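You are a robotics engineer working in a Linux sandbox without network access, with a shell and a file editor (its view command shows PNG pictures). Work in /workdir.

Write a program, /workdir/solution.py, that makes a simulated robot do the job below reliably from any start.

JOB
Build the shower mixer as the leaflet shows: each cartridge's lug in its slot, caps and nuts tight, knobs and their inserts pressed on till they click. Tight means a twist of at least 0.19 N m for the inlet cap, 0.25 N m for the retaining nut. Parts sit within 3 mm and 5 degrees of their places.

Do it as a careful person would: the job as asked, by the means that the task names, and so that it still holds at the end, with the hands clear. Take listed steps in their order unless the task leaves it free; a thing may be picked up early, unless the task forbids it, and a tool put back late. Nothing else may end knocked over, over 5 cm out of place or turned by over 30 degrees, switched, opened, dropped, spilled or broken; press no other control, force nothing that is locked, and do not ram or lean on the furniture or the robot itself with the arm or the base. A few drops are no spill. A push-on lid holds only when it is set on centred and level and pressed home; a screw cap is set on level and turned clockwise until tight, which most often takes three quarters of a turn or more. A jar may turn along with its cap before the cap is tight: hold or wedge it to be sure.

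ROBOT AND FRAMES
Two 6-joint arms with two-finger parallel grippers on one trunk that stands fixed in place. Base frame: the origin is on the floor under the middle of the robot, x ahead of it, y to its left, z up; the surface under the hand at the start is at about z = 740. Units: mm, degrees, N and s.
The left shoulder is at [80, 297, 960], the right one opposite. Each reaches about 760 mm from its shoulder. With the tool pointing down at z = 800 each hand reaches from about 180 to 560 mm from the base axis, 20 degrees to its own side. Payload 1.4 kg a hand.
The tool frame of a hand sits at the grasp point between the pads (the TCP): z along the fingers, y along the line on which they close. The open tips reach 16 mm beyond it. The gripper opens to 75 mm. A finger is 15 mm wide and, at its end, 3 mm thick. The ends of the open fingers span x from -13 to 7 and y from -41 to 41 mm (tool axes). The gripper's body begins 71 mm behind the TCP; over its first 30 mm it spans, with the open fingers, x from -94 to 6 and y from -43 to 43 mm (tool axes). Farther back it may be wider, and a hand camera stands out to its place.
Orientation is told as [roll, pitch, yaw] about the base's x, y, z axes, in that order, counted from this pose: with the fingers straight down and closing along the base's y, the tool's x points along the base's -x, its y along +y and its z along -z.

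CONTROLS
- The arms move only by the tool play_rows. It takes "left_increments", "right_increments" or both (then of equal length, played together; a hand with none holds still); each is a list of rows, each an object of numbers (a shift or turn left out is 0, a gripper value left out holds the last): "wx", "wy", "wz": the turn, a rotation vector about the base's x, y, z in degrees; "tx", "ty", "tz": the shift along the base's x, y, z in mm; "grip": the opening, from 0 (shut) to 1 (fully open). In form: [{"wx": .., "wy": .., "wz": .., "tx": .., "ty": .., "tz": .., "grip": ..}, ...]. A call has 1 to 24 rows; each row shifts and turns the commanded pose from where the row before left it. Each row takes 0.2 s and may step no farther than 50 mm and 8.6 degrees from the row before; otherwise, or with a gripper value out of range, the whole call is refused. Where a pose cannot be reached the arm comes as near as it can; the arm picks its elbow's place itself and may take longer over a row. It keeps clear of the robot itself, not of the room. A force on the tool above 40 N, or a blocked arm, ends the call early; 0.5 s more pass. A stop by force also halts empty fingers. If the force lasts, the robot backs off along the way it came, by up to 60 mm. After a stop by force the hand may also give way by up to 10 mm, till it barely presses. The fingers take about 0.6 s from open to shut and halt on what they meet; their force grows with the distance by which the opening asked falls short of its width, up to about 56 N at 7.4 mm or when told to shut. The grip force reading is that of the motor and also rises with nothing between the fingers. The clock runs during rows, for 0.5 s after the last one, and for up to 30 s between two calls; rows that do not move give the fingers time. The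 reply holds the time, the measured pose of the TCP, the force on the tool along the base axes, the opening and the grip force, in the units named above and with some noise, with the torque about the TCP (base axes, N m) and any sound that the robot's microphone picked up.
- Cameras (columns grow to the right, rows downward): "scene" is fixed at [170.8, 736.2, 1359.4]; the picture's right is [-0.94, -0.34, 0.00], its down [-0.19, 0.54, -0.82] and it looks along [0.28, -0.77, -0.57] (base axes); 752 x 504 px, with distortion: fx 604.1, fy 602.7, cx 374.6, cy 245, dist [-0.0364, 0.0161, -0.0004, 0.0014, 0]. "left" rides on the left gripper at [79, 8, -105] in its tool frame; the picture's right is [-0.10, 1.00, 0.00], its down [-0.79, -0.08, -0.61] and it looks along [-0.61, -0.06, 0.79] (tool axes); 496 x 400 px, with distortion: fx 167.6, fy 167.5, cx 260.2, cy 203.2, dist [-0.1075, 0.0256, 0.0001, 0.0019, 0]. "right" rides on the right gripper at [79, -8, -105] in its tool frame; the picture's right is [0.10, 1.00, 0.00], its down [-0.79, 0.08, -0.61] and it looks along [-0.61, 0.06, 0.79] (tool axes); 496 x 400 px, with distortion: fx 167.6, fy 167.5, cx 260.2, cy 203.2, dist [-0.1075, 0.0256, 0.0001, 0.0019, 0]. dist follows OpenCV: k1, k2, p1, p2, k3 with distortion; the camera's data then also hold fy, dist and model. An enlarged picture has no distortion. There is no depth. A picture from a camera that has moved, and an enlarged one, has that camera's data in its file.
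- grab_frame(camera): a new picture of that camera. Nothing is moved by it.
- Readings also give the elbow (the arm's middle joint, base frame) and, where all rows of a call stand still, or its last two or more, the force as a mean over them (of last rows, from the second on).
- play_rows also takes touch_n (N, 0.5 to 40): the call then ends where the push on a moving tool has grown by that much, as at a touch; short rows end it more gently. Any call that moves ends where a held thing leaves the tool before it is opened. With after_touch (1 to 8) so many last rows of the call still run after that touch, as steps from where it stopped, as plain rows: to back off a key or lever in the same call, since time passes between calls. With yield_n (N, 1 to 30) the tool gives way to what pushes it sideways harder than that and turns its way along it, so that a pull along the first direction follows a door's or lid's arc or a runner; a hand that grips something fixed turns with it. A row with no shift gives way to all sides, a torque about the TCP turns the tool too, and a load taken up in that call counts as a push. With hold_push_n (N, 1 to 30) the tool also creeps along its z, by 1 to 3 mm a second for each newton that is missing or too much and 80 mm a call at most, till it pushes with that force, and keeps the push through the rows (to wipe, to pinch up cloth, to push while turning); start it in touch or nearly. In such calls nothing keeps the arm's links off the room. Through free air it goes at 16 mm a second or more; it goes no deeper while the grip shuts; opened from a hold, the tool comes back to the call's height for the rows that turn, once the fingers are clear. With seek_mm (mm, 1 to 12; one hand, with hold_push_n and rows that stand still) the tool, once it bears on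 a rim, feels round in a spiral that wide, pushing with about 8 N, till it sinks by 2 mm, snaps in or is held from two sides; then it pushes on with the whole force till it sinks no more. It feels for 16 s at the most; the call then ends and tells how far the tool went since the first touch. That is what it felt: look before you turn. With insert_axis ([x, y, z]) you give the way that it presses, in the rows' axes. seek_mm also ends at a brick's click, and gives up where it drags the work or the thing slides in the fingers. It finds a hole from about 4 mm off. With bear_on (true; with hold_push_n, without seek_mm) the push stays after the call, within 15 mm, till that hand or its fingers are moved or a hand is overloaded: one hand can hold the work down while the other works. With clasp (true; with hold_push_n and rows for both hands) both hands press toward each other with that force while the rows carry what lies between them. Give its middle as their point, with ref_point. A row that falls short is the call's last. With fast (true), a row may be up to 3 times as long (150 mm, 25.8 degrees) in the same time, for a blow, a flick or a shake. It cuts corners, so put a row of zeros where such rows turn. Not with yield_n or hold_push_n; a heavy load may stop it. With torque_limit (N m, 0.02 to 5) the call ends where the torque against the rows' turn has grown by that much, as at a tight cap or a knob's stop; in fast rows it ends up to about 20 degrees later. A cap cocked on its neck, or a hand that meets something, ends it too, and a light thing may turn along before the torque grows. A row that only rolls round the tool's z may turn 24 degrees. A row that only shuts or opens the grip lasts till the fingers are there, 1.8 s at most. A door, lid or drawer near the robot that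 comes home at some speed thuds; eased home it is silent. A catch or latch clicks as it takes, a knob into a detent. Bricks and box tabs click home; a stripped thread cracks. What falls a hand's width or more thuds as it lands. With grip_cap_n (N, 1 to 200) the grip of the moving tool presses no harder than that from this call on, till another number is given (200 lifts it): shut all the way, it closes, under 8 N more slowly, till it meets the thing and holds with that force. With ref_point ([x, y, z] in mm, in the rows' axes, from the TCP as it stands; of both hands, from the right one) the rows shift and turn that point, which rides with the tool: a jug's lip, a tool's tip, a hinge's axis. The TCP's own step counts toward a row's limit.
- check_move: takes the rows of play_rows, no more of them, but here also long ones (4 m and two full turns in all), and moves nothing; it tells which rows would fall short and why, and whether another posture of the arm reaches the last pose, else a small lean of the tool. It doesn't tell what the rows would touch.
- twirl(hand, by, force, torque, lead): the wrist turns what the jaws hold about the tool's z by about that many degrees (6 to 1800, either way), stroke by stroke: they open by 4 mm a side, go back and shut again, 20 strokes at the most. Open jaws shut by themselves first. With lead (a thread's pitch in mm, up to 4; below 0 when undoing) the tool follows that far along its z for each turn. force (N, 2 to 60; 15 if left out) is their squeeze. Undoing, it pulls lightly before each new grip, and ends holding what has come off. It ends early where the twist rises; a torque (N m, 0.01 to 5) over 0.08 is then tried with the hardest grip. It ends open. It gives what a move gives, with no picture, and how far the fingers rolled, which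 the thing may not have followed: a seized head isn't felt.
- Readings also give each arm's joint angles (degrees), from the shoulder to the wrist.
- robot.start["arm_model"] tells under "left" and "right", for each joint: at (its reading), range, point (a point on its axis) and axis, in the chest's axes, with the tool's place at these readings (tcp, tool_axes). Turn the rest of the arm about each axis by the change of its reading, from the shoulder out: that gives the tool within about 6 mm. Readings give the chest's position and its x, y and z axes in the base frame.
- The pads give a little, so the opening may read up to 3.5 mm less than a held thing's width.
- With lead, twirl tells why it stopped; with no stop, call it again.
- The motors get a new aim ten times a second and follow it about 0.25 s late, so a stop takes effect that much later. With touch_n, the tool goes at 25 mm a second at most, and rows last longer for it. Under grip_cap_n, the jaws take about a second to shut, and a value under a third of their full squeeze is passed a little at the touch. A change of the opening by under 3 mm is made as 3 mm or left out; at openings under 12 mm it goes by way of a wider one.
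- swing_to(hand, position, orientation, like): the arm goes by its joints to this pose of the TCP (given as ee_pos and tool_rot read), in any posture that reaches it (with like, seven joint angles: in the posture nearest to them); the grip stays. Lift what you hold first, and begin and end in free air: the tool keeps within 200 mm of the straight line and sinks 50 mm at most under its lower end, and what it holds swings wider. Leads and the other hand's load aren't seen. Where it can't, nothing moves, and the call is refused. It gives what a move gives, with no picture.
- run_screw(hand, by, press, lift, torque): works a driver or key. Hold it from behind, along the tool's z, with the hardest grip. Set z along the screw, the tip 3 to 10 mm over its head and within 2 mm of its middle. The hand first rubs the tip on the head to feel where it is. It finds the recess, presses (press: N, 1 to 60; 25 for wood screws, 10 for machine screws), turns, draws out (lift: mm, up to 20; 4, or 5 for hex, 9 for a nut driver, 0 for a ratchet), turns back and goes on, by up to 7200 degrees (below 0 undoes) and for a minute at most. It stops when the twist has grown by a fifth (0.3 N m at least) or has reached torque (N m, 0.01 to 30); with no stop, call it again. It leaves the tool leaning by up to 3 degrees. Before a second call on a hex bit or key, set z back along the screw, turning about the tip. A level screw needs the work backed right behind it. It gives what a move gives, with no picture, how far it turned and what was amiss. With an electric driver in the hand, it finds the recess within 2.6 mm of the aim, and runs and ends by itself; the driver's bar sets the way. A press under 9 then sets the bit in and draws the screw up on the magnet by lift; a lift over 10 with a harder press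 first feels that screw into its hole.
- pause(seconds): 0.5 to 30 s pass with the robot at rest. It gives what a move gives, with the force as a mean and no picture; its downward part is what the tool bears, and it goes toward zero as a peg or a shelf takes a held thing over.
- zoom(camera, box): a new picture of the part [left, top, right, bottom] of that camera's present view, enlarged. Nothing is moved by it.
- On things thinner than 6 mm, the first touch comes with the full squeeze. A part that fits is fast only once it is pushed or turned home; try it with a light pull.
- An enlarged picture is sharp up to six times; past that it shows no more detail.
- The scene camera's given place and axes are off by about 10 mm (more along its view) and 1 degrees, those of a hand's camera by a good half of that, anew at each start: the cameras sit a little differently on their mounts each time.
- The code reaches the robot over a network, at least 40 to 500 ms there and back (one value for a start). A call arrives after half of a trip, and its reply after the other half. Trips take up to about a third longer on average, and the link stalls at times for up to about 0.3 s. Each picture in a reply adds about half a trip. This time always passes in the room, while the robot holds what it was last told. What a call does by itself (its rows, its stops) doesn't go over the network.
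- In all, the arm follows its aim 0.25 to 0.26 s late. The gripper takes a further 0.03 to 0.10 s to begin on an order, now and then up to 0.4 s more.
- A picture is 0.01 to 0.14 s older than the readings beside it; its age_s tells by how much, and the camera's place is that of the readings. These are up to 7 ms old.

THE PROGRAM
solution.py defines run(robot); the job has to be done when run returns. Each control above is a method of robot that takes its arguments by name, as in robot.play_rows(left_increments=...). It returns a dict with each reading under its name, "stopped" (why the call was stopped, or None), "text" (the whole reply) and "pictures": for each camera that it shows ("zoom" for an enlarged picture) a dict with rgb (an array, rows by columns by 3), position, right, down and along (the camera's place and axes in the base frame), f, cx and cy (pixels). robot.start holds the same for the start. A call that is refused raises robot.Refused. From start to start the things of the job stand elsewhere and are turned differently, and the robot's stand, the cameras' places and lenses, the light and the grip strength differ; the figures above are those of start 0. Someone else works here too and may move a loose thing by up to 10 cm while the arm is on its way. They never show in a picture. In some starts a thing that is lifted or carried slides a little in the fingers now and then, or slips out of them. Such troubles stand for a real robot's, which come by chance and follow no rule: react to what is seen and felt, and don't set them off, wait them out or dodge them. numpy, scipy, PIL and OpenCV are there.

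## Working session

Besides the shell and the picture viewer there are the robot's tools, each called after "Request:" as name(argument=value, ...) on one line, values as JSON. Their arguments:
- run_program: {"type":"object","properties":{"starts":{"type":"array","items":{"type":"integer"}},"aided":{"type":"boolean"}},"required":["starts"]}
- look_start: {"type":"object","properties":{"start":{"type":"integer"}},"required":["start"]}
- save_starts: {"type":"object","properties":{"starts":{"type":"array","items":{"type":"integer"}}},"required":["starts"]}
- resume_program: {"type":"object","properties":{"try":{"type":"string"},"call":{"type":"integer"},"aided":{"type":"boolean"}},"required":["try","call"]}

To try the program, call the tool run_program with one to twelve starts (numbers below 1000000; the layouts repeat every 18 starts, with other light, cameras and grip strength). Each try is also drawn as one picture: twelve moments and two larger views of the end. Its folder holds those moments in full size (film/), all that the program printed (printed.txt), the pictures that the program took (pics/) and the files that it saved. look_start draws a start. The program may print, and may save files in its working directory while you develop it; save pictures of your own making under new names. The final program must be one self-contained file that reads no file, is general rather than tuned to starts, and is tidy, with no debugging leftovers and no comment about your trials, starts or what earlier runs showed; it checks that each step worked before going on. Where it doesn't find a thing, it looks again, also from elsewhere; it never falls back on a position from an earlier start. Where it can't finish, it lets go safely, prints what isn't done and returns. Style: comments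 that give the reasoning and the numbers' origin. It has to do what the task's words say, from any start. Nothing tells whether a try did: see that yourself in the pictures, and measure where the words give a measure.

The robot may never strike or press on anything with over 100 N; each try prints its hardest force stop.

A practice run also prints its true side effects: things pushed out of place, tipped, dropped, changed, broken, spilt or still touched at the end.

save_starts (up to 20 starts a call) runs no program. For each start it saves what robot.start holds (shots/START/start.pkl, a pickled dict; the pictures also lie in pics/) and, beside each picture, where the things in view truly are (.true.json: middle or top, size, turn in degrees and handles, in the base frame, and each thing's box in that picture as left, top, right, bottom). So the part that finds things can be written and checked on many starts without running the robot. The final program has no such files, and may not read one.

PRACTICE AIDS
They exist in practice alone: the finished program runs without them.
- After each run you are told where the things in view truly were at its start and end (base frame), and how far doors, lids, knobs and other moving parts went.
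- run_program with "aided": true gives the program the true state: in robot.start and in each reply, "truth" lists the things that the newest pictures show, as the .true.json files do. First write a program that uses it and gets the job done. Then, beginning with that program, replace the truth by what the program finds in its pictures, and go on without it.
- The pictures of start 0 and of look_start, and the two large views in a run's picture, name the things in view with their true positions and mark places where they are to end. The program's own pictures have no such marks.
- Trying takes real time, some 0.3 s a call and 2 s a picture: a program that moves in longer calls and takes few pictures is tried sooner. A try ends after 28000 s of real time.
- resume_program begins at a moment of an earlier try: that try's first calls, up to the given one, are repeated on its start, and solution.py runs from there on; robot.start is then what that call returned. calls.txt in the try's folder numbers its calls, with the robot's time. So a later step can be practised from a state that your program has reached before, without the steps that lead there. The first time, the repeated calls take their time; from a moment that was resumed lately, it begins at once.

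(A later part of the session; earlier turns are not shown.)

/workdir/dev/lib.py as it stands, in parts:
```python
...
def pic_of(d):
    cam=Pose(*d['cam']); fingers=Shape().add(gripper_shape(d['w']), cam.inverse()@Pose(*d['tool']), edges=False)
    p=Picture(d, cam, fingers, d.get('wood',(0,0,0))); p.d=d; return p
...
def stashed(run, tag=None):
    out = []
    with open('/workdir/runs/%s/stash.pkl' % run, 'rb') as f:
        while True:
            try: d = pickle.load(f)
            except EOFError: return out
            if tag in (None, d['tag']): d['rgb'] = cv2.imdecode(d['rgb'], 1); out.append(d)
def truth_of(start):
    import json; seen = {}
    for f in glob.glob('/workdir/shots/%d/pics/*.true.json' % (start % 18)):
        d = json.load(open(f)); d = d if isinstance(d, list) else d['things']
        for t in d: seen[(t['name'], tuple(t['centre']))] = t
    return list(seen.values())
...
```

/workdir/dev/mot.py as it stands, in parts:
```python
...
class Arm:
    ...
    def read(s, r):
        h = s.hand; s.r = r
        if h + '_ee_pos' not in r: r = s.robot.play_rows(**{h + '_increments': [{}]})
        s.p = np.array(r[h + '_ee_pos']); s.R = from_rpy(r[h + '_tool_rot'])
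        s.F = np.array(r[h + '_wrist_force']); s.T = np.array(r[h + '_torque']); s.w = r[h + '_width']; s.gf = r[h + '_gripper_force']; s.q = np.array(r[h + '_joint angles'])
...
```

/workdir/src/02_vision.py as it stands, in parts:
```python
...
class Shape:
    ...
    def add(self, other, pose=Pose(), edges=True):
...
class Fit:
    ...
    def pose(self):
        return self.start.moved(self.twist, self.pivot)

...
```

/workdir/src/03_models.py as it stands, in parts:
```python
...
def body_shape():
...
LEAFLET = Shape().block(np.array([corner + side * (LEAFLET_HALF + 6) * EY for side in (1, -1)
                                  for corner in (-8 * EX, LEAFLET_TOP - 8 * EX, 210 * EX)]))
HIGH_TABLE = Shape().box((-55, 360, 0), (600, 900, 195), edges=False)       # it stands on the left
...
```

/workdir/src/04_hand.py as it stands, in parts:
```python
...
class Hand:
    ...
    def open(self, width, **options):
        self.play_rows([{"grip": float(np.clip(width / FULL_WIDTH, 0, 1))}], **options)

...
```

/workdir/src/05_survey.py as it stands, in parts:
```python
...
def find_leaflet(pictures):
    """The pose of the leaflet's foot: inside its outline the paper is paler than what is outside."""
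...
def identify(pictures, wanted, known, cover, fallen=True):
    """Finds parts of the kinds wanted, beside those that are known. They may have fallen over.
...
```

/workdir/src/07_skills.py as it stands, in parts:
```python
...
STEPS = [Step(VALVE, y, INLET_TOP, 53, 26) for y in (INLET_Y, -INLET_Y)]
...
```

```bash
cd /workdir && cat src/07_skills.py
```

```text
# ---------------------------------------------------------------------------------------------
# Handling the parts.
# ---------------------------------------------------------------------------------------------

class Moved(Trouble):
    """A loose part is not where it was."""

    def __init__(self):
        super().__init__("a part was not where it had been seen")
        log('MOVED')  #D


class Step:
    """A part's place on the mixer, as heights of its foot on the axis at y.

    At `rim` it first meets its place, at `caught` it has surely gone in, at `seat` it is home.
    `host` is the kind of part that it goes on, where that can stand a little off the axis.
    """

    def __init__(self, kind, y, rim, caught, seat, host=None, twist=None):
        self.kind, self.y, self.rim, self.caught, self.seat = kind, y, rim, caught, seat
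        self.host, self.twist = host, twist

    def at(self, z):
        return np.array([0.0, self.y, z])


STEM_TOP = 106.3
# The leaflet's steps in its order. The heights follow from the parts' measures.
STEPS = [Step(VALVE, y, INLET_TOP, 53, 26) for y in (INLET_Y, -INLET_Y)]
STEPS += [Step(FILTER, y, INLET_TOP, 53, 41) for y in (INLET_Y, -INLET_Y)]
STEPS += [Step(CAP, y, INLET_TOP, 55, 49.3, twist=0.19) for y in (INLET_Y, -INLET_Y)]
STEPS += [Step(THERMOSTAT, SEAT_Y, SEAT_TOP, 62, 26.3), Step(DIVERTER, -SEAT_Y, SEAT_TOP, 62, 38)]
STEPS += [Step(NUT, y, SEAT_TOP, 63, 57.4, twist=0.25) for y in (SEAT_Y, -SEAT_Y)]
STEPS += [Step(RING, SEAT_Y, STEM_TOP, 103, 70.3, THERMOSTAT)]
STEPS += [Step(SLEEVE, y, 70.1, 67, 48.5) for y in (SEAT_Y, -SEAT_Y)]
STEPS += [Step(PLATE, 0, 90.2, 88.5, 74.3, SLEEVE),
          Step(HEAT_KNOB, SEAT_Y, STEM_TOP, 105, 91, THERMOSTAT),
          Step(FLOW_KNOB, -SEAT_Y, STEM_TOP, 105, 91, DIVERTER),
          Step(RED_INSERT, SEAT_Y, 122.6, 121, 116, HEAT_KNOB),
          Step(BLUE_INSERT, -SEAT_Y, 117, 115.4, 110.4, FLOW_KNOB)]

# How far aside of where its place seems a part is aimed on each try.
AIMS = (0, 0, 0.8, -0.8, 1.6, -1.6)
ROUGHLY = (2, 2, 2.5)
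SHORT, PRESS = 2.5, 5
SWEEP = [(out, 0, 0) for out in np.linspace(1.5, 9, 6)]
SWEEP += [(9 - 1.5 * k, 2.5 * np.sin(k * np.pi / 2), 0.8 * k) for k in range(1, 9)]
SWEEP += [(out, 0, 6.4) for out in (-1, 1, 3, 5)]
WIGGLE = [(r * np.cos(k * np.pi / 2), r * np.sin(k * np.pi / 2), 0)
          for k, r in enumerate(np.linspace(3, 0, 10))]
HOVER = 6           # the gap at which a part is lined up with its place
PUSHES = (16, 22, 28, 33, 37)   # push fits take up to 25 N, the joints' friction up to 12 more
CLICKING = (HEAT_KNOB, FLOW_KNOB, RED_INSERT, BLUE_INSERT)
SLOT = 180          # the way that both slots face: toward the robot
LUG_TOP, LUG_HEIGHT = {THERMOSTAT: 37.0, DIVERTER: 25.5}, 6.3
LUG = corners_of((13, -2.5, 0), (16, 2.5, LUG_HEIGHT))
PITCH = 1.6         # of both threads: they sink 4.7 mm in three turns


class Fitter(Bench):

    # Taking hold and letting go.

    def zero_in(self, hand, part, doubt):
        """A close look at a loose part, which also tells the hand its height over the table.

        Where something hides the part from here, the hand goes by the things around it.
        """
        cover = self.obstacles([part])
        if part.kind is not PLATE and share_shown(hand.view_from(hand.tool), part, cover) < 0.6:
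            around = part.pose.p + corners_of((-90, -70, 0), (20, 70, 60))
            picture = hand.look(around)
            fit = hand.sight(picture, cover, Pose(), around.mean(0), spread_of(0.7, 0.2))
            log(' see around', fit.support, fit.count, fit.twist)  #D
            snap(picture, [(cover, fit.pose)], 'around')  #D
            if fit.support > SURE:
                hand.learn(fit)
            return True
        picture = hand.look(part.box(4 * doubt) if part.kind is not PLATE else
                            part.pose(corners_of((-40, -75, 0), (40, 75, 9))))
        fit = hand.sight(picture, part.kind.shape, part.pose, part.pose.p,
                         doubt_of(part.kind, doubt, 0.1), 3, cover)
        log(' see', part.kind.name, fit.support, fit.twist)  #D
        snap(picture, [(part.kind.shape, fit.pose)], 'see %.2f' % fit.support)  #D
        if fit.support < SURE:
            return False
        part.pose = on_foot(hand.learn(fit), part.pose.p[2])
        return True

    def pick(self, move):
        """Takes a loose part from the table, looking again at each stage of the way."""
        hand, part, kind = move.hand, move.part, move.part.kind
        turn = move.first - (0 if kind.round else yaw_of(part.pose))

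        def grasp(gap=0.0):
            yaw = turn + (0 if kind.round else yaw_of(part.pose))
            return grasp_pose(part.pose.p + gap * EZ, kind.hold, yaw, move.lean)

        hand.open(kind.opening)
        view = self.vantage(hand, part, move.first)
        self.travel(hand, view)
        if not self.review(hand, part.pose.p):
            raise Moved()
        self.travel(hand, hand.within_reach(grasp(kind.height - kind.hold + 25)))
        found = self.zero_in(hand, part, 5)
        if found:
            hand.go(grasp(10))
            found = self.zero_in(hand, part, 2)
        if found:
            hand.steer(grasp(5), ROUGHLY)
            hand.steer(grasp())
            log(' down', grasp().twist_to(hand.tool), hand.force)  #D
            standing = part.pose if kind.tilt else upright(part.pose.p, yaw_of(grasp()))
            found = hand.shut(kind)
            log(' shut', hand.width, hand.reply[hand.side + '_gripper_force'])  #D
        self.loose.remove(part)
        if not found:
            hand.open(kind.opening)
            self.travel(hand, view)
            self.review(hand, part.pose.p)
            raise Moved()
        hand.load, hand.held = part, hand.tool.inverse() @ standing
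        hand.held.p[1] = 0      # the fingers centre it
        self.rise(hand, 35)
        self.check_hold(hand)

    def check_hold(self, hand, picture=None):
        """Measures anew how the part sits in the fingers, since it may have slid."""
        kind, tool = hand.load.kind, hand.tool
        if not -5 < hand.width - kind.width < 3:
            raise Trouble(f"the {kind.name} has slipped out of the fingers")
        part = Part(kind, hand.load_pose)
        picture = picture or hand.look(part.box(8))
        tool = hand.tool
        turn = np.kron(np.eye(2), tool.R)
        fits = [Fit([picture], kind.shape, tool @ hand.held, turn @ spread @ turn.T,
                    part.pose(kind.hold * EZ), self.mixer()).search(tries).refine()
                for spread, tries in ((spread_of((1, 0.5, 1), 0.05), 1),
                                      (spread_of((4, 0.6, 4), (2, 8, 2)), 5))]
        fit = fits[int(fits[1].support > fits[0].support + 0.04)]
        log(' hold', fits[0].support, fits[1].support, turn.T @ fit.twist, hand.width)  #D
        if fit is fits[1]: snap(picture, [(kind.shape, fit.pose)], 'SLID')  #D
        if fit.support > SURE - 0.1:
            hand.held = tool.inverse() @ fit.pose

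    def let_go(self, hand, kind, top):
        """Opens, and rises till the fingertips are over the height `top`."""
        if hand.width < 5:      # shut tips may have sunk into a bore, where opening wedges them
            self.rise(hand, 16)
        hand.open(kind.opening)
        hand.load = None
        self.rise(hand, max(0, top + 28 - hand.tool.p[2]))

    def put_down(self, hand, spot, axes):
        """Sets what is held on the table, with the tool's axes as given."""
        part = hand.load

        def over(gap):
            hull = hand.held(part.kind.hull) @ axes.T
            lowest = min(hull[:, 2].min(), (TIP_EDGES @ axes.T)[:, 2].min() - 2)
            return Pose(spot - np.r_[hull[:, :2].mean(0), lowest - gap], axes)

        self.travel(hand, over(20))
        self.check_hold(hand)
        hand.steer(over(6), ROUGHLY)
        hand.slide(over(-2), step=2.5, rest=1)
        pose = hand.load_pose
        log(' put', pose(part.kind.hull)[:, 2].min(), tilt_of(pose), hand.force)  #D
        self.let_go(hand, part.kind, pose(part.kind.hull)[:, 2].max())
        if tilt_of(pose) < 20:
            part.pose = on_foot(pose)
            self.loose.append(part)
        else:       # it was tipped, and has come to rest in its own way
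            self.travel(hand, self.vantage(hand, Part(part.kind, Pose(spot)), hand.heading(spot)))
            self.review(hand, spot)

    def shift(self, move, spot):
        log('SHIFT', move.part.kind.name, move.part.kind.tilt, move.part.pose.p, move.hand.side, move.lean, move.turn, move.first, move.last, move.strain, spot)  #D
        self.pick(move)
        self.put_down(move.hand, spot, tool_axes(move.last, move.lean + move.turn))

    def fetch(self, step):
        """Gets a part for this step into a hand that can put it on. Gives the move.

        Where no one hand reaches both ends, or only awkwardly, the part is set down between the
        arms first. Where another part stands in the way of the hand, that is moved.
        """
        goal = Pose(step.at(step.rim))
        for _ in range(16):
            parts = [part for part in self.loose if part.kind.proper is step.kind]
            if not parts:
                self.look_for(step.kind)
                continue
            # Of two alike, the one further to that side is taken.
            part = max(parts, key=lambda part: part.pose.p[1] * np.sign(step.y))
            with suppress(Moved):
                if part.kind.tilt:
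                    self.set_upright(part)
                    continue
                move = self.plan_move(part, goal)
                first_move, spot, strain = self.plan_shift(part, goal) if move.strain > 8 else (move,) + (np.inf,) * 2
                if strain + 4 < move.strain:
                    self.shift(first_move, spot)
                elif move.strain < np.inf:
                    log('PICK', part.kind.name, part.pose.p, move.hand.side, move.lean, move.first, move.last, move.strain)  #D
                    self.pick(move)
                    return move
                else:
                    self.clear_way(part)
        raise Hopeless(f"the {step.kind.name} could not be picked up")

    def set_upright(self, part):
        move, spot = self.plan_righting(part)
        if move.strain < np.inf:
            self.shift(move, spot)
        else:
            self.clear_way(part)

    def clear_way(self, part):
        """Moves aside a neighbour that keeps the hands from a part.

        If none can be, the part is forgotten and so looked for anew: it may have been mistaken.
        """
        log('CLEAR', part.kind.name, part.pose.p)  #D
        others = [other for other in self.loose if other is not part and not other.kind.tilt
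                  and np.linalg.norm(other.pose.p - part.pose.p) < 160]
        others.sort(key=lambda other: (self.plan_move(part, part.pose, [other]).strain == np.inf,
                                       np.linalg.norm(other.pose.p - part.pose.p)))
        for other in others:
            move, spot, strain = self.plan_shift(other, away=part.pose.p)
            if strain < np.inf:
                return self.shift(move, spot)
        self.loose.remove(part)

    def clear_behind(self):
        """Brings forward what stands behind the body, before the growing mixer walls it in."""
        for part in list(self.loose):
            x, y, _ = part.pose.p
            if part in self.loose and x > 40 and abs(y) < 175 and part.kind is not THERMOSTAT and not part.kind.tilt:
                move, spot, strain = self.plan_shift(part)
                try:
                    if strain < np.inf:
                        self.shift(move, spot)
                except Trouble:     # it is looked for again when its turn comes
                    self.recover()

    def take_hold(self, hand, part, yaw, lean):
        """Grips a part that is on the mixer."""
        kind = part.kind
        hand.open(kind.opening)
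        hand.held = grasp_pose(np.zeros(3), kind.hold, 0, lean).inverse()
        self.travel(hand, hand.carrying(part.pose.p + 18 * EZ, yaw))
        self.fix(hand, self.surroundings(part.pose.p, kind), shape_of([part], edges=False))
        hand.steer(hand.carrying(part.pose.p + 6 * EZ, yaw), ROUGHLY)
        hand.steer(hand.carrying(part.pose.p, yaw))
        if not hand.shut(kind):
            raise Trouble(f"the {kind.name} is not between the fingers")

    # Setting a part on its place.

    @staticmethod
    def surroundings(foot, kind):
        """What a picture has to hold: the part, and enough of the mixer to place the camera."""
        half, middle = (115, 0) if kind is PLATE else (48, foot[1] - 12 * np.sign(foot[1]))
        return corners_of((-30, middle - half, max(foot[2] - 55, 15)),
                          (25, middle + half, foot[2] + min(kind.height, 40)))

    def look_at_place(self, hand):
        """One picture tells both where the mixer is and how the part sits in the fingers."""
        part = Part(hand.load.kind, hand.load_pose)
        picture = self.fix(hand, self.surroundings(part.pose.p, part.kind), shape_of([part], edges=False))
        self.check_hold(hand, picture)
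        snap(picture, [(self.mixer(), Pose()), (part.kind.shape, hand.load_pose)], 'place')  #D
        return picture

    def line_up(self, hand, foot, yaw):
        """Holds the part just over a point, where the shoulder's arc will lower it onto it."""
        for look in range(4):
            arc = hand.rates(hand.held.p)[1]
            before = hand.load_pose.p
            hand.steer(hand.carrying(foot + HOVER * arc / arc[2], yaw), (1.2, 0.35, 2), hand.held.p, arc)
            # After more than a small correction, the joints' play may hide a new error.
            if look and np.linalg.norm(hand.load_pose.p - before) < 1:
                break
            self.look_at_place(hand)
            log(' hover', hand.load_pose.p - foot - arc / arc[2] * (hand.load_pose.p - foot)[2], hand.load_pose.p[2] - foot[2], tilt_of(hand.load_pose))  #D

    def centre_of(self, hand, step, picture):
        """The point on the table under the place's true middle. Stems lean and sleeves float."""
        hosts = [part for part in self.fitted if part.kind is step.host]
        cover = shape_of([Part(step.kind, hand.load_pose)] + [p for p in self.fitted if p not in hosts])
        for host in hosts:
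            fit = Fit([picture], host.kind.shape, host.pose, spread_of((0.6, 0.6, 0.3), (0.8, 0.8, 0.1)),
                      host.pose.p, cover).search().refine()
            log(' host', fit.support, fit.twist, fit.pose(host.kind.height * EZ))  #D
            if fit.support > SURE:
                host.pose = fit.pose
        tops = [host.pose(host.kind.height * EZ) for host in hosts] or [step.at(0)]
        return np.mean(tops, axis=0) * (1, 1, 0)

    def set_on(self, hand, step, yaw):
        """Gets the part started in its place. Gives the point under its axis.

        A picture tells the part's direction from the camera far better than its distance. So the
        part is set down short of its place and dragged over it. Where it has not dropped in, it
        ends well beyond, which a picture does tell.
        """
        entry = STEM_TOP if step.kind in (NUT, SLEEVE, PLATE) else step.rim
        self.travel(hand, hand.carrying(step.at(entry + 26), yaw))
        centre = self.centre_of(hand, step, self.look_at_place(hand))
        if step.kind is NUT:        # its hole clears the stem by under 4 mm
            self.line_up(hand, centre + entry * EZ, yaw)
            hand.slide(hand.carrying(centre + (step.rim + HOVER + 5) * EZ, yaw))
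        inward = hand.inward(centre)
        for aside in AIMS:
            self.line_up(hand, centre + SHORT * inward + aside * np.cross(inward, EZ) + step.rim * EZ, yaw)
            hand.sweep(hand.held.p, hand.load_pose.p[2] - step.rim + PRESS, SWEEP)
            frame = np.c_[-inward, np.cross(inward, EZ), EZ]  #D
            log(' swept', (hand.load_pose.p - centre) @ frame, hand.lag, truth(step))  #D
            part = Part(step.kind, hand.load_pose)
            eye = self.fix(hand, self.surroundings(part.pose.p, step.kind), shape_of([part], edges=False)).camera.p
            beyond = unit(np.cross(hand.load_pose.p - eye, np.cross(inward, EZ)))
            miss = hand.load_pose.p - centre - step.caught * EZ
            log(' SET', step.kind.name, aside, miss @ frame, 'beyond', miss @ beyond, hand.force, tilt_of(hand.load_pose), truth(step))  #D
            if miss @ beyond < 4.5:
                hand.sweep(hand.held.p, PRESS, WIGGLE)
                miss = hand.load_pose.p - centre - step.caught * EZ
                log(' WIG', miss @ frame, 'beyond', miss @ beyond, hand.force, tilt_of(hand.load_pose), peek(hand, step))  #D
                if miss @ beyond > 1 and step.kind in (VALVE, FILTER):
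                    # They fit so closely that they can bind right at the mouth.
                    for turn in (30, 0):
                        self.swing(hand, centre + (step.rim - 10) * EZ,
                                   yaw + turn * self.free_way(hand, yaw), step=3)
                    miss = hand.load_pose.p - centre - step.caught * EZ
                    log(' TWIST', miss @ frame, 'beyond', miss @ beyond, hand.force, tilt_of(hand.load_pose), peek(hand, step))  #D
                if miss @ beyond < 1.5:
                    return centre
            self.rise(hand, HOVER + 6)
        raise Trouble(f"the {step.kind.name} would not go into its place")

    def drop_in(self, hand, kind):
        """Lets a part fall down its bore. While it binds there, it is turned a little further."""
        foot = hand.load_pose.p + EZ
        way = self.free_way(hand, yaw_of(hand.tool))
        for turn in (2, 8, 8, 8, 8, 8, 8):
            self.swing(hand, foot, yaw_of(hand.tool) + way * turn, step=2, rest=1)
            hand.open(kind.width + 4)
            if not hand.shut(kind):
                log(' dropped', hand.width)  #D
                break
            log(' binds', hand.width)  #D

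    def lower(self, hand, step, centre):
        """Takes a loosely fitting part as far down as the fingers can go with it."""
        hand.slide(hand.carrying(centre + (step.seat + 1) * EZ, yaw_of(hand.tool)), rest=1)
        log(' lowered', hand.load_pose.p, hand.force)  #D

    def press(self, hand, step, centre, depth, forces=PUSHES):
        """Pushes the part in the fingers ever harder till it clicks or is down to a depth."""
        yaw = yaw_of(hand.tool)
        for force in forces:
            z = hand.load_pose.p[2]
            heights = np.linspace(z, min(z, depth), max(4, int((z - depth) / 3)))
            hand.push([hand.carrying(centre + height * EZ, yaw) for height in heights], force, centre)
            log(' push', force, hand.load_pose.p - centre, hand.force, hand.clicked, hand.width, truth(step))  #D
            if hand.clicked if step.kind in CLICKING else hand.load_pose.p[2] < depth + 2.5:
                break

    def touch(self, point, over, gap=0.0):
        """Sets the fingertips, `gap` apart, on a point, slowly from `over` it. Gives the hand."""
        hand = min(self.hands, key=lambda hand: np.linalg.norm(point - hand.stand(FOOT[hand.side])))
        poses = [Pose(point - axes @ TIP_EDGES[0], axes)
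                 for axes in (tool_axes(hand.heading(point), lean) for lean in range(25, 47, 3))]
        pose = next((pose for pose in poses if hand.reaches(hand.angles_for(pose), 38)), poses[-1])
        hand.open(gap, grip_cap_n=10)
        self.travel(hand, pose.shifted((over + 12) * EZ))
        self.fix(hand, self.surroundings(point, CAP))
        hand.steer(pose.shifted(over * EZ), (0.8, 0.8, 2))
        hand.slide(pose.shifted(-2 * EZ), step=2)
        return hand

    # Turning.

    @staticmethod
    def free_way(hand, yaw):
        """Which way round the wrist has more room to turn from this yaw: 1 or -1."""
        return 1 if wrap(hand.heading(hand.tool.p) - yaw) > 0 else -1

    def swing(self, hand, foot, yaw, step=5.0, **options):
        """Turns the hand about the upright through a foot. Gives why it stopped."""
        start = yaw_of(hand.tool)
        yaws = np.linspace(start, yaw, int(abs(yaw - start) / step) + 2)
        return hand.follow([hand.carrying(foot, yaw) for yaw in yaws], **options)

    def regrip(self, hand, kind, foot, yaw):
        hand.open(kind.opening)
        self.swing(hand, foot, yaw, step=7.5)
        if not hand.shut(kind):
            raise Trouble(f"the {kind.name} is not between the fingers")

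    def tighten(self, step, part):
        """Screws a cap or nut down stroke by stroke. Tells whether it is tight.

        A stop a little over the twist asked for tells that the thread has bottomed. It counts
        only when a new grip, with twice that twist, hardly turns it further; or, where the
        fingers slip at so much, when the lesser twist twice fails to.
        """
        hand, lean, first, last = self.plan_turning(part)
        log('TURN', hand.side, lean, first, last)  #D
        part.pose = Pose(step.at(part.pose.p[2]))
        self.take_hold(hand, part, first, lean)
        z, turned, bottomed, balks, tight = part.pose.p[2], 0.0, False, 0, False
        while not tight and turned < 1800:
            before = yaw_of(hand.tool)
            stopped = self.swing(hand, step.at(z - 1), last, step=3 if bottomed else 4.5, rest=2,
                                 torque_limit=step.twist * (2.1 if bottomed else 1.25))
            stroke = before - yaw_of(hand.tool)
            log('  stroke', stroke, turned + stroke, hand.load_pose.p, hand.torque, stopped and stopped[:30])  #D
            balked = bool(stopped) and stroke < 30
            balks += balked
            tight = balked and (bottomed or balks > 1)
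            turned, bottomed = turned + max(stroke, 20), bool(stopped)
            z = max(step.seat, z - PITCH * stroke / 360)
            if not tight:
                self.regrip(hand, step.kind, step.at(z), first - 20 * bottomed)
        self.let_go(hand, step.kind, z + step.kind.height if step.kind is CAP else STEM_TOP)
        return tight

    def find_lug(self, hand, step, z):
        """Looks at a cartridge in its bore. Gives its foot's height and where its lug points."""
        part = Part(step.kind, Pose(step.at(z)))
        picture = self.fix(hand, self.surroundings(part.pose.p + 15 * EZ, step.kind),
                           shape_of([part], edges=False))
        pose = Fit([picture], step.kind.shape, part.pose, spread_of((0.5, 0.5, 3), (1, 1, 0.1)),
                   step.at(SEAT_TOP), self.mixer()).search().refine().pose
        # Brass is up to 0.36 redder than the wood, the orange lug 0.5 or more.
        tints = picture.tints() - picture.wood
        orange = np.clip((tints[..., 0] - 0.3) / 0.15, 0, 1) * (tints[..., 1] > 0.25)
        lug = LUG + (LUG_TOP[step.kind] - LUG_HEIGHT) * EZ
        angles, shares = np.arange(-180, 180), []
        for angle in angles:
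            corners = picture.pixels(pose(upright(np.zeros(3), angle)(lug)))
            outline = cv2.convexHull(np.int32(16 * corners))
            inside = cv2.fillConvexPoly(np.zeros(orange.shape, np.uint8), outline, 1, shift=4) > 0
            shares.append(orange[inside].sum() / (inside.sum() + 1))
        weights = np.maximum(np.array(shares) - max(shares) + 0.15, 0)
        x, y = weights @ np.c_[np.cos(np.radians(angles)), np.sin(np.radians(angles))]
        if max(shares) < 0.25:      # it is behind the cartridge
            x, y, _ = pose.p - picture.camera.p
        snap(picture, [(step.kind.shape, pose)], 'lug')  #D
        stash(picture, hand, 'lug', step=STEPS.index(step), truth=truth(step))  #D
        log(' lug', np.degrees(np.arctan2(y, x)), max(shares), pose.p, hand.load_pose.p[2], truth(step))  #D
        return pose.p[2], np.degrees(np.arctan2(y, x))

    def seat_cartridge(self, step, part):
        """Turns a cartridge in its bore till the lug is over the slot, then pushes it home."""
        hand, lean, first, last = self.plan_turning(part)
        log('TURN', hand.side, lean, first, last)  #D
        z, forces = part.pose.p[2], iter(PUSHES[1:])
        part.pose = Pose(step.at(z))
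        # The camera sees the lug best at yaw 0, and the arm pushes best straight ahead.
        best = np.clip(hand.heading(step.at(0)) / 2, last, first)
        self.take_hold(hand, part, best, lean)
        for _ in range(20):
            z, lug = self.find_lug(hand, step, z)
            turn, yaw = wrap(SLOT - lug), yaw_of(hand.tool)
            if z < step.seat + 3.2:
                break
            if abs(turn) < 2 or z < step.seat + LUG_HEIGHT - 1.3:
                force, before = next(forces, None), hand.load_pose.p[2]
                if force is None:
                    break
                self.press(hand, step, step.at(0), step.seat, [force])
                z = max(step.seat, z + hand.load_pose.p[2] - before)
                continue
            z = max(z, step.seat + LUG_HEIGHT + 4)      # so as not to drag the lug over the rim
            if abs(yaw + turn - best) > 15 or not last <= yaw + turn <= first:
                yaw = np.clip(best - turn, last, first)
                self.regrip(hand, step.kind, step.at(z), yaw)
            self.swing(hand, step.at(z), np.clip(yaw + turn, last, first), step=4, rest=1)
        self.let_go(hand, step.kind, STEM_TOP + 10)
```

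```bash
cd /workdir && cat src/04_hand.py; cat dev/lib.py dev/lg.sh dev/edit.py tmp/ck.py
```

```text
# ---------------------------------------------------------------------------------------------
# A hand: what its readings truly mean, and how to get it somewhere.
# ---------------------------------------------------------------------------------------------

FULL_WIDTH, FINGERTIP = 75.0, 16 * EZ
ROW_SHIFT, ROW_TURN, CALL_ROWS = 45.0, 8.0, 24      # a little inside play_rows' limits
ROW_KEYS = ("tx", "ty", "tz", "wx", "wy", "wz")
# Turned faster than this a row, a joint swings on for seconds, by far more than it reads.
JOINT_STEP = 5.0
# How far each joint trails its command through friction, in degrees.
JOINT_LAG = np.array([0.18, 0.9, 0.65, 0.45, 0.33, 0.3])
# The joints' stiffness in N m a degree (80 and 10 N m a radian), from their give under load.
STIFFNESS = np.radians([80, 80, 80, 10, 10, 10])
# The play in the joints, in degrees, and over how much joint travel it changes.
SLACK, SLACK_MEMORY = np.array([0.15, 0.2, 0.2, 0.3, 0.35, 0.35]), 15.0


class Trouble(Exception):
    """A step did not go as it should."""


class Hopeless(Exception):
    """Nothing is left to try."""


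def camera_of(picture):
    axes = np.array([picture["right"], picture["down"], picture["along"]]).T
    return Pose(picture["position"], Rotation.from_matrix(axes).as_matrix())


class Hand:
    """One arm with its gripper and camera.

    The readings are off by centimetres and degrees, so a Kalman filter learns their errors from
    every look at something known: an offset, a sag under gravity and a slack for each joint,
    and where the robot stands in the body's frame. `tool` and all goals are in that frame.
    """

    def __init__(self, robot, side):
        self.robot, self.side = robot, side
        self.outward = 1 if side == "left" else -1
        self.lens, self.wood = robot.start["pictures"][side], np.zeros(3)
        self._read(robot.start)
        self.command = self.reading
        self.load, self.held = None, None       # the part in the fingers, and its pose in the tool
        self.clicked = False                    # whether a click was heard since this was cleared
        self.given_mount = self.mount = self.reading.inverse() @ camera_of(self.lens)
        ranges = np.array(robot.start["arm_model"][side]["range"])[[0, 1, 3, 4, 5, 6]]
        self.limits = ranges - 90.0 * (np.arange(6) == 4)[:, None]
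        self.stand = Pose((0, 0, -740))     # the base frame in the body's frame
        self.errors = np.zeros(24)
        self.slack_at = self.angles
        self.doubt = self.first_doubt()

    def first_doubt(self):
        """The joints may be off by degrees, but together leave the fingertips within millimetres."""
        information = np.diag(1 / np.r_[[3.0] * 6, [0.6] * 6, SLACK, 25, 25, 3, 0.4, 0.4, 4] ** 2)
        for p, yaw, lean in (((350, 300, 950), 0, 0), ((550, 100, 800), -30, 30)):
            pose = Pose(p * np.array([1, self.outward, 1]), tool_axes(self.outward * yaw, lean))
            q = arm_angles(self.side, pose)
            slopes = np.array([self.true_tool(q, e / 100).p - self.true_tool(q).p
                               for e in np.eye(24)[:12]]) * 100
            information[:12, :12] += slopes @ slopes.T / 7.0 ** 2
        return np.linalg.inv(information)

    def _read(self, reply):
        side = self.side
        turn = Rotation.from_euler("xyz", reply[side + "_tool_rot"], degrees=True).as_matrix()
        self.reading = Pose(reply[side + "_ee_pos"], turn @ TOOL_DOWN)
        self.width = reply[side + "_width"]
        self.force = np.array(reply[side + "_wrist_force"])
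        self.torque = np.array(reply[side + "_torque"])

    def _call(self, control, **arguments):
        try:
            reply = getattr(self.robot, control)(**arguments)
        except self.robot.Refused as refusal:
            self.command = self.reading
            raise Trouble(f"the robot refused a call ({refusal})") from refusal
        self.clicked |= bool(re.search("heard.*(snap|click)", reply["text"]))
        return reply

    @property
    def angles(self):
        return arm_angles(self.side, self.reading)

    @property
    def lag(self):
        """How far each joint's command is ahead of its reading."""
        return arm_angles(self.side, self.command) - self.angles

    # From readings to the truth and back.

    def _slack_kept(self, q):
        return np.exp(-np.abs(q - self.slack_at).max() / SLACK_MEMORY)

    def true_tool(self, q, errors=None):
        offset, sag, slack, stand = (self.errors if errors is None else errors).reshape(4, 6)
        points, axes, tool = arm_chain(self.side, q)
        # Rough weights in N (upper arm, forearm, wrist, hand) and how many joints carry each.
        loads = [((points[1] + points[2]) / 2, 10, 2), ((points[2] + points[3]) / 2, 10, 3),
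                 (points[3], 4, 4), (points[4], 4, 5), (points[4] + 70 * tool.R[:, 2], 7, 6)]
        torque = np.zeros(6)
        for centre, weight, joints in loads:
            arm, axis = (centre - points[:joints]) / 1000, axes[:joints]
            torque[:joints] += weight * (arm[:, 0] * axis[:, 1] - arm[:, 1] * axis[:, 0])
        tool = arm_chain(self.side, q + offset + sag * torque + slack * self._slack_kept(q))[2]
        return (self.stand @ tool).moved(stand, np.zeros(3))

    @property
    def tool(self):
        return self.true_tool(self.angles)

    def angles_for(self, goal):
        """The joint readings at which the tool truly is at the goal."""
        to_base = self.stand.inverse()
        reading = wanted = to_base @ goal
        for _ in range(3):
            q = arm_angles(self.side, reading)
            reading = arm_chain(self.side, q)[2] @ (to_base @ self.true_tool(q)).inverse() @ wanted
        return arm_angles(self.side, reading)

    def reaches(self, q, bend=24.0):
        """Whether the joints have room to correct there. A straighter elbow is hard to steer."""
        return (q[2] > ELBOW_STRAIGHT + bend
                and np.all((q > self.limits[:, 0] + 5) & (q < self.limits[:, 1] - 5)))

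    def inward(self, point):
        """The level direction from a point toward the arm's foot."""
        return unit((self.stand(FOOT[self.side]) - point) * (1, 1, 0))

    def heading(self, point):
        """The tool's yaw at which it reaches straight out to a point."""
        x, y, _ = -self.inward(point)
        return np.degrees(np.arctan2(y, x))

    def within_reach(self, pose):
        """The pose, drawn toward the arm's foot as far as is needed to reach it."""
        for _ in range(100):
            if self.angles_for(pose)[2] > ELBOW_STRAIGHT + 22:
                break
            pose = pose.shifted(4 * self.inward(pose.p))
        return pose

    def carrying(self, foot, yaw):
        """The tool's pose at which what it holds stands upright there."""
        return upright(foot, yaw) @ self.held.inverse()

    @property
    def load_pose(self):
        return self.tool @ self.held

    # Looking.

    def _zoom(self, local):
        """An enlarged picture that just holds these points, given in the camera's frame."""
        lens = self.lens
        flat = local[:, :2] / np.maximum(local[:, 2], 0.5 * np.abs(local[:, :2]).max(1))[:, None]
        r2 = (flat * flat).sum(1, keepdims=True)
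        uv = lens["f"] * flat * (1 + lens["dist"][0] * r2 + lens["dist"][1] * r2 * r2)
        uv += (lens["cx"], lens["cy"])
        size = np.array(lens["rgb"].shape[1::-1])
        half = size / 2 * np.clip((np.ptp(uv, axis=0) / size).max(), 1 / 6, 1)
        middle = np.clip((uv.min(0) + uv.max(0)) / 2, half, size - half)
        box = [int(round(v)) for v in np.r_[middle - half, middle + half]]
        data = self._call("zoom", camera=self.side, box=box)["pictures"]["zoom"]
        self.reading = camera_of(data) @ self.given_mount.inverse()
        fingers = Shape().add(gripper_shape(self.width), self.mount.inverse(), edges=False)
        return Picture(data, self.tool @ self.mount, fingers, self.wood)

    def look(self, points):
        """A picture of these points, with its camera placed in the body's frame."""
        return self._zoom((self.tool @ self.mount).inverse()(points))

    def view_from(self, tool):
        """A blank picture with the camera's whole view from a pose, to judge what would show."""
        fingers = Shape().add(gripper_shape(self.width), self.mount.inverse(), edges=False)
        return Picture(self.lens, tool @ self.mount, fingers)

    def find_camera(self):
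        """Finds how the camera sits on the gripper, from the outline of the fingers."""
        self.mount, covariance = self.given_mount, spread_of(7, 0.7)
        for width, reach in ((FULL_WIDTH, 62), (24.0, 34)):
            self.open(width)
            tips = corners_of((-10, -reach, -5), (20, reach, 30))
            picture = self._zoom(self.mount.inverse()(tips))
            picture.camera, picture.fingers = self.mount, Shape()
            fit = Fit([picture], gripper_shape(self.width), Pose(), covariance, self.mount.p)
            fit.search(5 if width == FULL_WIDTH else 1).refine((8, 5, 3, 2, 1.2))
            self.mount = fit.pose.inverse() @ self.mount
            covariance = np.linalg.inv(fit.prior + fit.information) + spread_of(0.3, 0.1)
        self.open(FULL_WIDTH)
        log('camera', fit.support, self.given_mount.twist_to(self.mount))  #D
        return fit.support

    def sight(self, picture, shape, pose, pivot, own=0.0, tries=1, cover=None):
        """Fits a shape to a picture taken from where the hand is.

        `own` is the covariance of the shape's pose about the pivot; the camera's is added to it.
        """
        q = self.angles
        kept = np.ones(24)
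        kept[12:18] = self._slack_kept(q)
        self.errors, self.doubt = self.errors * kept, self.doubt * np.outer(kept, kept)
        self.doubt[12:18, 12:18] += np.diag(SLACK ** 2 * (1 - kept[12:18] ** 2))
        self.slack_at = q
        # An error of the hand shows as the opposite twist of what it sees.
        tool, at = self.true_tool(q), Pose(pivot)
        slopes = 100 * np.array([at.twist_to(tool @ self.true_tool(q, self.errors + e / 100).inverse() @ at)
                                 for e in np.eye(24)]).T
        # Blur and highlights make a shape look turned, the more so from afar.
        distance = np.linalg.norm(at.p - picture.camera.p)
        covariance = slopes @ self.doubt @ slopes.T + own + spread_of(distance / 700, distance / 600)
        fit = Fit([picture], shape, pose, covariance, at.p, cover)
        fit.gain = self.doubt @ slopes.T @ fit.prior
        return fit.search(tries).refine((7, 4, 2.5, 1.6, 1.1) if tries > 1 else (4, 2.5, 1.6, 1.1))

    def learn(self, fit):
        """Takes over the share of a fit's twist that is the hand's error. Gives the shape's pose."""
        before = self.tool
        left = np.linalg.inv(fit.prior + fit.information)
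        self.errors = self.errors + fit.gain @ fit.twist
        self.doubt = self.doubt - fit.gain @ (fit.covariance - left) @ fit.gain.T
        change = self.tool @ before.inverse()
        for picture in fit.pictures:
            picture.camera = change @ picture.camera
        return change @ fit.pose

    # Moving.

    def play(self, commands=(), rest=0, **options):
        """Plays commanded base-frame poses, then rows that stand still. Gives why it stopped."""
        rows = []
        for command in commands:
            twist = self.command.twist_to(command)
            count = int(max(np.linalg.norm(twist[:3]) / ROW_SHIFT,
                            np.linalg.norm(twist[3:]) / ROW_TURN)) + 1
            rows += [dict(zip(ROW_KEYS, map(float, twist / count)))] * count
            self.command = command
        return self.play_rows(rows + [{}] * rest, **options)

    def play_rows(self, rows, **options):
        for first in range(0, len(rows), CALL_ROWS):
            self.reply = self._call(
                "play_rows", **{self.side + "_increments": rows[first:first + CALL_ROWS]}, **options)
            self._read(self.reply)
            if self.reply["stopped"]:
                log('  STOP', self.side, self.reply["stopped"], self.force, self.torque)  #D
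                self.command = self.reading
                return self.reply["stopped"]
        return None

    def play_angles(self, path, rest=0, **options):
        return self.play([arm_chain(self.side, q)[2] for q in path], rest, **options)

    def take_up_sag(self, lag):
        """In free air: counts what lies between reading and command, beyond this lag, as sag.

        Rows are increments, so shifting the command that is kept here cancels the sag.
        """
        self.command = arm_chain(self.side, self.angles + lag)[2]

    def open(self, width, **options):
        self.play_rows([{"grip": float(np.clip(width / FULL_WIDTH, 0, 1))}], **options)

    def shut(self, kind):
        """Grips. The pads give a little, so the opening reads up to 3.5 mm less than the part."""
        self.play_rows([{"grip": 0.0}], grip_cap_n=kind.squeeze)
        return -5 < self.width - kind.width < 3

    def route(self, goals):
        """The tool's poses on a way through the goals that sweeps round the arm's foot."""
        foot = self.stand(FOOT[self.side])
        poses, here = [], self.tool
        for goal in goals:
            a, b = here.p - foot, goal.p - foot
            sweep = wrap(np.degrees(np.arctan2(b[1], b[0]) - np.arctan2(a[1], a[0])))
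            twist = here.twist_to(goal.moved(np.r_[0, 0, 0, 0, 0, -sweep], foot))
            whole = here.twist_to(goal)
            count = int(max(np.linalg.norm(whole[:3]) / 38, np.linalg.norm(whole[3:]) / 7)) + 1
            if np.linalg.norm(twist[3:]) > 60:      # the shortest turn might pass the wrist's limits
                path = np.linspace(self.angles_for(here), self.angles_for(goal), count + 1)
                poses += [self.true_tool(q) for q in path[1:]]
            else:
                poses += [here.moved(share * twist).moved(np.r_[0, 0, 0, 0, 0, share * sweep], foot)
                          for share in np.arange(1, count + 1) / count]
            here = goal
        return poses

    def go(self, *goals):
        """Moves through free air, to within about a centimetre."""
        corners, path = [self.angles] + [self.angles_for(pose) for pose in self.route(goals)], []
        for a, b in zip(corners, corners[1:]):
            path += list(np.linspace(a, b, int(np.abs(b - a).max() / JOINT_STEP) + 2)[1:])
        lag = np.zeros(6)
        for change in np.diff([corners[0], *path], axis=0):
            lag = np.clip(lag + change, -JOINT_LAG, JOINT_LAG)
        if self.play_angles(path, rest=2):
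            raise Trouble(f"the {self.side} arm was stopped on its way")
        self.take_up_sag(lag)

    def rates(self, tip):
        """How a point of the tool moves for a degree of each joint."""
        q = self.angles
        return 10 * np.array([self.true_tool(q + e / 10)(tip) - self.true_tool(q)(tip) for e in np.eye(6)])

    def inch(self, change):
        """Turns joints by small angles in free air, rather too little than too far.

        A joint first has to cross its friction; one that has stuck is wound up further. The
        others are unwound, or the jerk would shake them loose.
        """
        q, lag, way = self.angles, self.lag, np.sign(change)
        ahead = np.where(way, way * np.maximum(way * lag, 0.8 * JOINT_LAG) + 0.85 * change, 0.3 * lag)
        rows = int(np.abs(ahead - lag).max() / 2) + 2
        stopped = self.play_angles(q + np.linspace(lag, ahead, rows)[1:], rest=1)
        if stopped or np.linalg.norm(self.force) > 15:      # friction alone reads up to 5 N
            self.command = self.reading
            raise Trouble(f"something is in the way of the {self.side} hand")
        moved = (self.angles - q) * way > 0.4
        self.take_up_sag(np.where(moved, (self.lag + way * JOINT_LAG) / 2, self.lag))

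    def steer(self, goal, within=(0.8, 0.8, 1.2), tip=FINGERTIP, line=EZ):
        """Corrects by the readings till a point of the tool lies on a line through its goal.

        `within` are the errors allowed along the arm's reach, across it and in height. The big
        joints slip in jerks of a millimetre or two, so the last of the error is left to the
        wrist, at the cost of a degree of tilt.
        """
        inward, line = self.inward(goal(tip)), line / line[2]
        for tries in range(20):
            within = np.array(within) * (1.1 if tries > 5 else 1)
            miss, rates = goal(tip) - self.tool(tip), self.rates(tip)
            askew = np.linalg.norm(self.tool.twist_to(goal)[3:])
            off = np.abs(np.linalg.solve(np.c_[inward, np.cross(EZ, inward), line], miss)) > within
            if not off.any() and askew < 2:
                log('   steered', tries, miss, askew)  #D
                return
            pitch, swing, left = np.linalg.solve(np.c_[rates[3], rates[4], line], miss)
            wrist = np.array([0, 0, 0, pitch * off[0], swing * off[1], 0])
            if off[:2].any() and abs(left if off[0] else miss[2]) < within[2] \
                    and np.abs(wrist).max() < 1 and askew < 1.8:
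                self.inch(wrist)
            elif askew < 1.2:
                arm = np.linalg.solve(rates[:3].T, miss)
                self.inch(np.r_[arm * (np.abs(arm) * np.linalg.norm(rates[:3], axis=1) > 0.9), 0, 0, 0])
            else:
                self.inch(self.angles_for(goal) - self.angles)
        log('   UNSTEERED', miss, askew)  #D
        if np.linalg.norm(goal(tip) - self.tool(tip)) > 8:
            raise Trouble(f"the {self.side} arm does not get where it is sent")

    def sweep(self, tip, down, path):
        """Lowers a point of the tool, then drags it about with a push of a few newtons.

        The shoulder alone lowers it, so on an arc that friction cannot bend. The wrist, which is
        soft and gives way where it is held, carries it along the path: (outward, aside, down).
        """
        rates, inward = self.rates(tip), self.inward(self.tool(tip))
        start = self.angles + 0.3 * self.lag
        start[1] = self.angles[1] + JOINT_LAG[1]
        lowered = start + np.eye(6)[1] * down / -rates[1][2]
        dragged = np.tile(lowered, (len(path), 1))
        dragged[:, [1, 3, 4]] += np.linalg.solve(
            rates[[1, 3, 4]].T, np.c_[-inward, np.cross(inward, EZ), -EZ] @ np.transpose(path)).T
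        self.play_angles([*np.linspace(start, lowered, int(down / 2.5) + 2), *dragged], rest=1)

    def follow(self, poses, **options):
        """Moves through close poses, each joint's command running ahead by its lag."""
        path = np.array([self.angles_for(pose) for pose in poses])
        ways = np.diff(path, axis=0) * min(len(path) - 1, 5)
        return self.play_angles(path[1:] + JOINT_LAG * np.clip(ways / 0.2, -1, 1), **options)

    def slide(self, goal, step=4.0, **options):
        """Moves straight and slowly."""
        here = self.tool
        twist = here.twist_to(goal)
        count = int(max(np.linalg.norm(twist[:3]) / step, np.linalg.norm(twist[3:]) / 7)) + 1
        return self.follow([here.moved(twist * k / count) for k in range(count + 1)], **options)

    def push(self, poses, force, point):
        """Presses straight down at a point while the tool passes through the poses.

        A command far below would slide the soft arm sideways. Instead each joint is wound up by
        just the torque that this force and its friction ask of it. The force is taken off again within the call,
        since an arm that ends a call short of its command counts as blocked.
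        """
        rise, fall = np.linspace(0, force, 7)[1:], np.linspace(force, 0, 5)[1:]
        poses = [poses[0]] * len(rise) + list(poses) + [poses[-1]] * len(fall)
        forces = np.r_[rise, [force] * (len(poses) - len(rise) - len(fall)), fall]
        path = []
        for pose, newtons in zip(poses, forces):
            q = self.angles_for(pose)
            points, axes, tool = arm_chain(self.side, q)
            to_base = tool @ pose.inverse()
            moments = np.cross((to_base(point) - points) / 1000, -newtons * to_base.R[:, 2])
            windup = (axes * moments).sum(1) / STIFFNESS
            path.append(q + windup + np.clip(windup, -JOINT_LAG, JOINT_LAG))
        return self.play_angles(path, rest=1)


import sys, glob, pickle, time
sys.path.insert(0,'/workdir/dev'); from mont import mont
def log(*a): print(*[np.round(np.asarray(x,float), 2).tolist() if isinstance(x, (np.ndarray, float, np.floating)) else x for x in a])
for _f in sorted(glob.glob('/workdir/src/0*.py')): exec(compile(open(_f).read(), _f, 'exec'))
np.set_printoptions(precision=2, suppress=True, linewidth=200)
def pic_of(d):
    cam=Pose(*d['cam']); fingers=Shape().add(gripper_shape(d['w']), cam.inverse()@Pose(*d['tool']), edges=False)
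    p=Picture(d, cam, fingers, d.get('wood',(0,0,0))); p.d=d; return p
def draw(pic, pts=None, k=1.0, gain=1.25, col=(255,255,0), text=None):
    im=cv2.resize(cv2.convertScaleAbs(np.ascontiguousarray(pic.rgb[:,:,::-1]),alpha=gain),None,fx=k,fy=k,interpolation=cv2.INTER_CUBIC)
    if pts is not None and len(pts):
        for u in pic.pixels(pts[pic.shows(pts)]): cv2.circle(im,(int(((u[0]+.5)*k-.5)*16),int(((u[1]+.5)*k-.5)*16)),9,col,-1,cv2.LINE_AA,4)
    im=cv2.rotate(im,cv2.ROTATE_180)
    if text: cv2.putText(im,text,(4,16),0,.5,(0,255,0),1,cv2.LINE_AA)
    return im
def stashed(run, tag=None):
    out = []
    with open('/workdir/runs/%s/stash.pkl' % run, 'rb') as f:
        while True:
            try: d = pickle.load(f)
            except EOFError: return out
            if tag in (None, d['tag']): d['rgb'] = cv2.imdecode(d['rgb'], 1); out.append(d)
def truth_of(start):
    import json; seen = {}
    for f in glob.glob('/workdir/shots/%d/pics/*.true.json' % (start % 18)):
        d = json.load(open(f)); d = d if isinstance(d, list) else d['things']
        for t in d: seen[(t['name'], tuple(t['centre']))] = t
    return list(seen.values())
def traced(run):
    out = []
    with open('/workdir/runs/%s/trace.pkl' % run, 'rb') as f:
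        while True:
            try: out.append(pickle.load(f))
            except EOFError: return out
def moves(run):
    """per call: side, name, true command angles before/after, readings before/after, wrench"""
    cmd, q, out = {}, {}, []
    def reading(r, side): return Pose(r[side + '_ee_pos'], Rotation.from_euler('xyz', r[side + '_tool_rot'], degrees=True).as_matrix() @ TOOL_DOWN)
    for n, names, k, r in traced(run):
        if not cmd:
            for side in ('left', 'right'): cmd[side] = None; q[side] = arm_angles(side, reading(r, side))
        for side in ('left', 'right'):
            rows = k.get(side + '_increments')
            if not rows: continue
            if cmd[side] is None:
                st = pickle.load(open('/workdir/shots/%s/start.pkl' % run.split('start')[1], 'rb')); cmd[side] = reading(st, side)
            c0 = arm_angles(side, cmd[side])
            for row in rows: cmd[side] = cmd[side].moved(np.array([row.get(a, 0) for a in ROW_KEYS]))
            if r['stopped']: cmd[side] = reading(r, side)
            q1 = arm_angles(side, reading(r, side))
            out.append(dict(n=n, side=side, names=names, c0=c0, c1=arm_angles(side, cmd[side]), q0=q[side], q1=q1, F=np.r_[r[side + '_wrist_force'], r[side + '_torque']], rows=len(rows), r=r)); q[side] = q1
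    return out
def snap(*a): pass
#!/bin/bash
# lg.sh RUN [from-step] [to-step]: the log without routine lines
awk -v a="${2:--1}" -v b="${3:-99}" 'BEGIN{s=-1} /^=== STEP/{s=$3} s>=a && s<=b' /workdir/runs/$1/log.txt | grep -v "^ fix\|^ hold\|settled\|^    \[s\|^camera\|^body\|^ down\|^ shut\|^  File\|^    [~^a-z]" | tr -d ',' | cut -c1-${W:-150}
def sub(p, a, b):
    p = '/workdir/src/' + p if '/' not in p else p
    s = open(p).read(); assert s.count(a) == 1, (p, s.count(a), a); open(p, 'w').write(s.replace(a, b))
def between(p, a, b, new):
    p = '/workdir/src/' + p if '/' not in p else p
    s = open(p).read(); assert s.count(a) == 1, (p, s.count(a), a); i = s.index(a); j = s.index(b, i + 1) if b else len(s); open(p, 'w').write(s[:i] + new + s[j:])
G, V, M, H, S, B, K, J = '01_geometry.py', '02_vision.py', '03_models.py', '04_hand.py', '05_survey.py', '06_bench.py', '07_skills.py', '08_job.py'
exec(open('/workdir/dev/lib.py').read())
import os
_src = open('/workdir/dev/dbg.py').read()
exec(_src[_src.index('def _unpack'):_src.index('def checkpoint')]); exec(_src[_src.index('def restore'):_src.index('_do = Job.do')])
```

```bash
cd /workdir && cat > tmp/t66.py <<'EOF'
exec(open('/workdir/dev/lib.py').read())
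r = '055_start10'
D = stashed(r, 'scan')[:14]
pics = [pic_of(d) for d in D]
cover = body_shape().add(LEAFLET, find_leaflet(pics)).add(HIGH_TABLE)
found = identify(pics, [s.kind for s in STEPS], [], cover, False)
for p in found: print(p.kind.name, p.pose.p.round(), round(p.sure, 2))
T = truth_of(10)
for t in T: print(t['name'], t['centre'], t.get('yaw'))
pickle.dump([(p.kind.name, p.pose.p) for p in found], open('tmp/f10.pkl', 'wb'))
EOF
python3 tmp/t66.py
```

```text
leaflet 26.82 [116.0, -12.0, 0.0] -0.0
face plate [-118.   23.    0.] 0.63
diverter cartridge [ -14. -206.    0.] 0.73
thermostatic cartridge [-44. 200.   0.] 0.72
trim sleeve [-108. -282.    0.] 0.7
trim sleeve [ 25. 246.   0.] 0.67
retaining nut [-199.  163.    0.] 0.71
flow knob [-182. -187.    0.] 0.68
check valve [-188.  219.    0.] 0.78
temperature knob [-200.  287.    0.] 0.62
temperature stop ring [-221.   28.    0.] 0.77
inlet cap [-189. -305.    0.] 0.68
red knob insert [-55. 280.   0.] 0.65
blue knob insert [ -73. -164.    0.] 0.63
inlet cap [-227.  -65.    0.] 0.61
inlet filter [-111. -138.    0.] 0.68
inlet filter [-145.  240.    0.] 0.66
check valve [ 34. 183.   0.] 0.55
check valve [603.0, 71.0, 748.0] -84.0
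inlet filter [458.0, -248.0, 747.0] 79.0
check valve [384.0, 110.0, 748.0] -155.0
inlet filter [426.0, 129.0, 747.0] -130.0
thermostatic cartridge [527.0, 89.0, 780.0] 82.0
trim sleeve [596.0, 133.0, 761.0] -68.0
diverter cartridge [555.0, -313.0, 774.0] 147.0
trim sleeve [463.0, -390.0, 761.0] 78.0
temperature stop ring [350.0, -77.0, 745.0] -91.0
face plate [452.0, -85.0, 744.0] -93.0
inlet cap [343.0, -169.0, 750.0] 14.0
inlet cap [383.0, -413.0, 750.0] 116.0
retaining nut [374.0, 55.0, 746.0] 10.0
temperature knob [371.0, 175.0, 756.0] 55.0
knob insert [515.0, 167.0, 748.0] -65.0
retaining nut [606.0, -450.0, 746.0] 148.0
```

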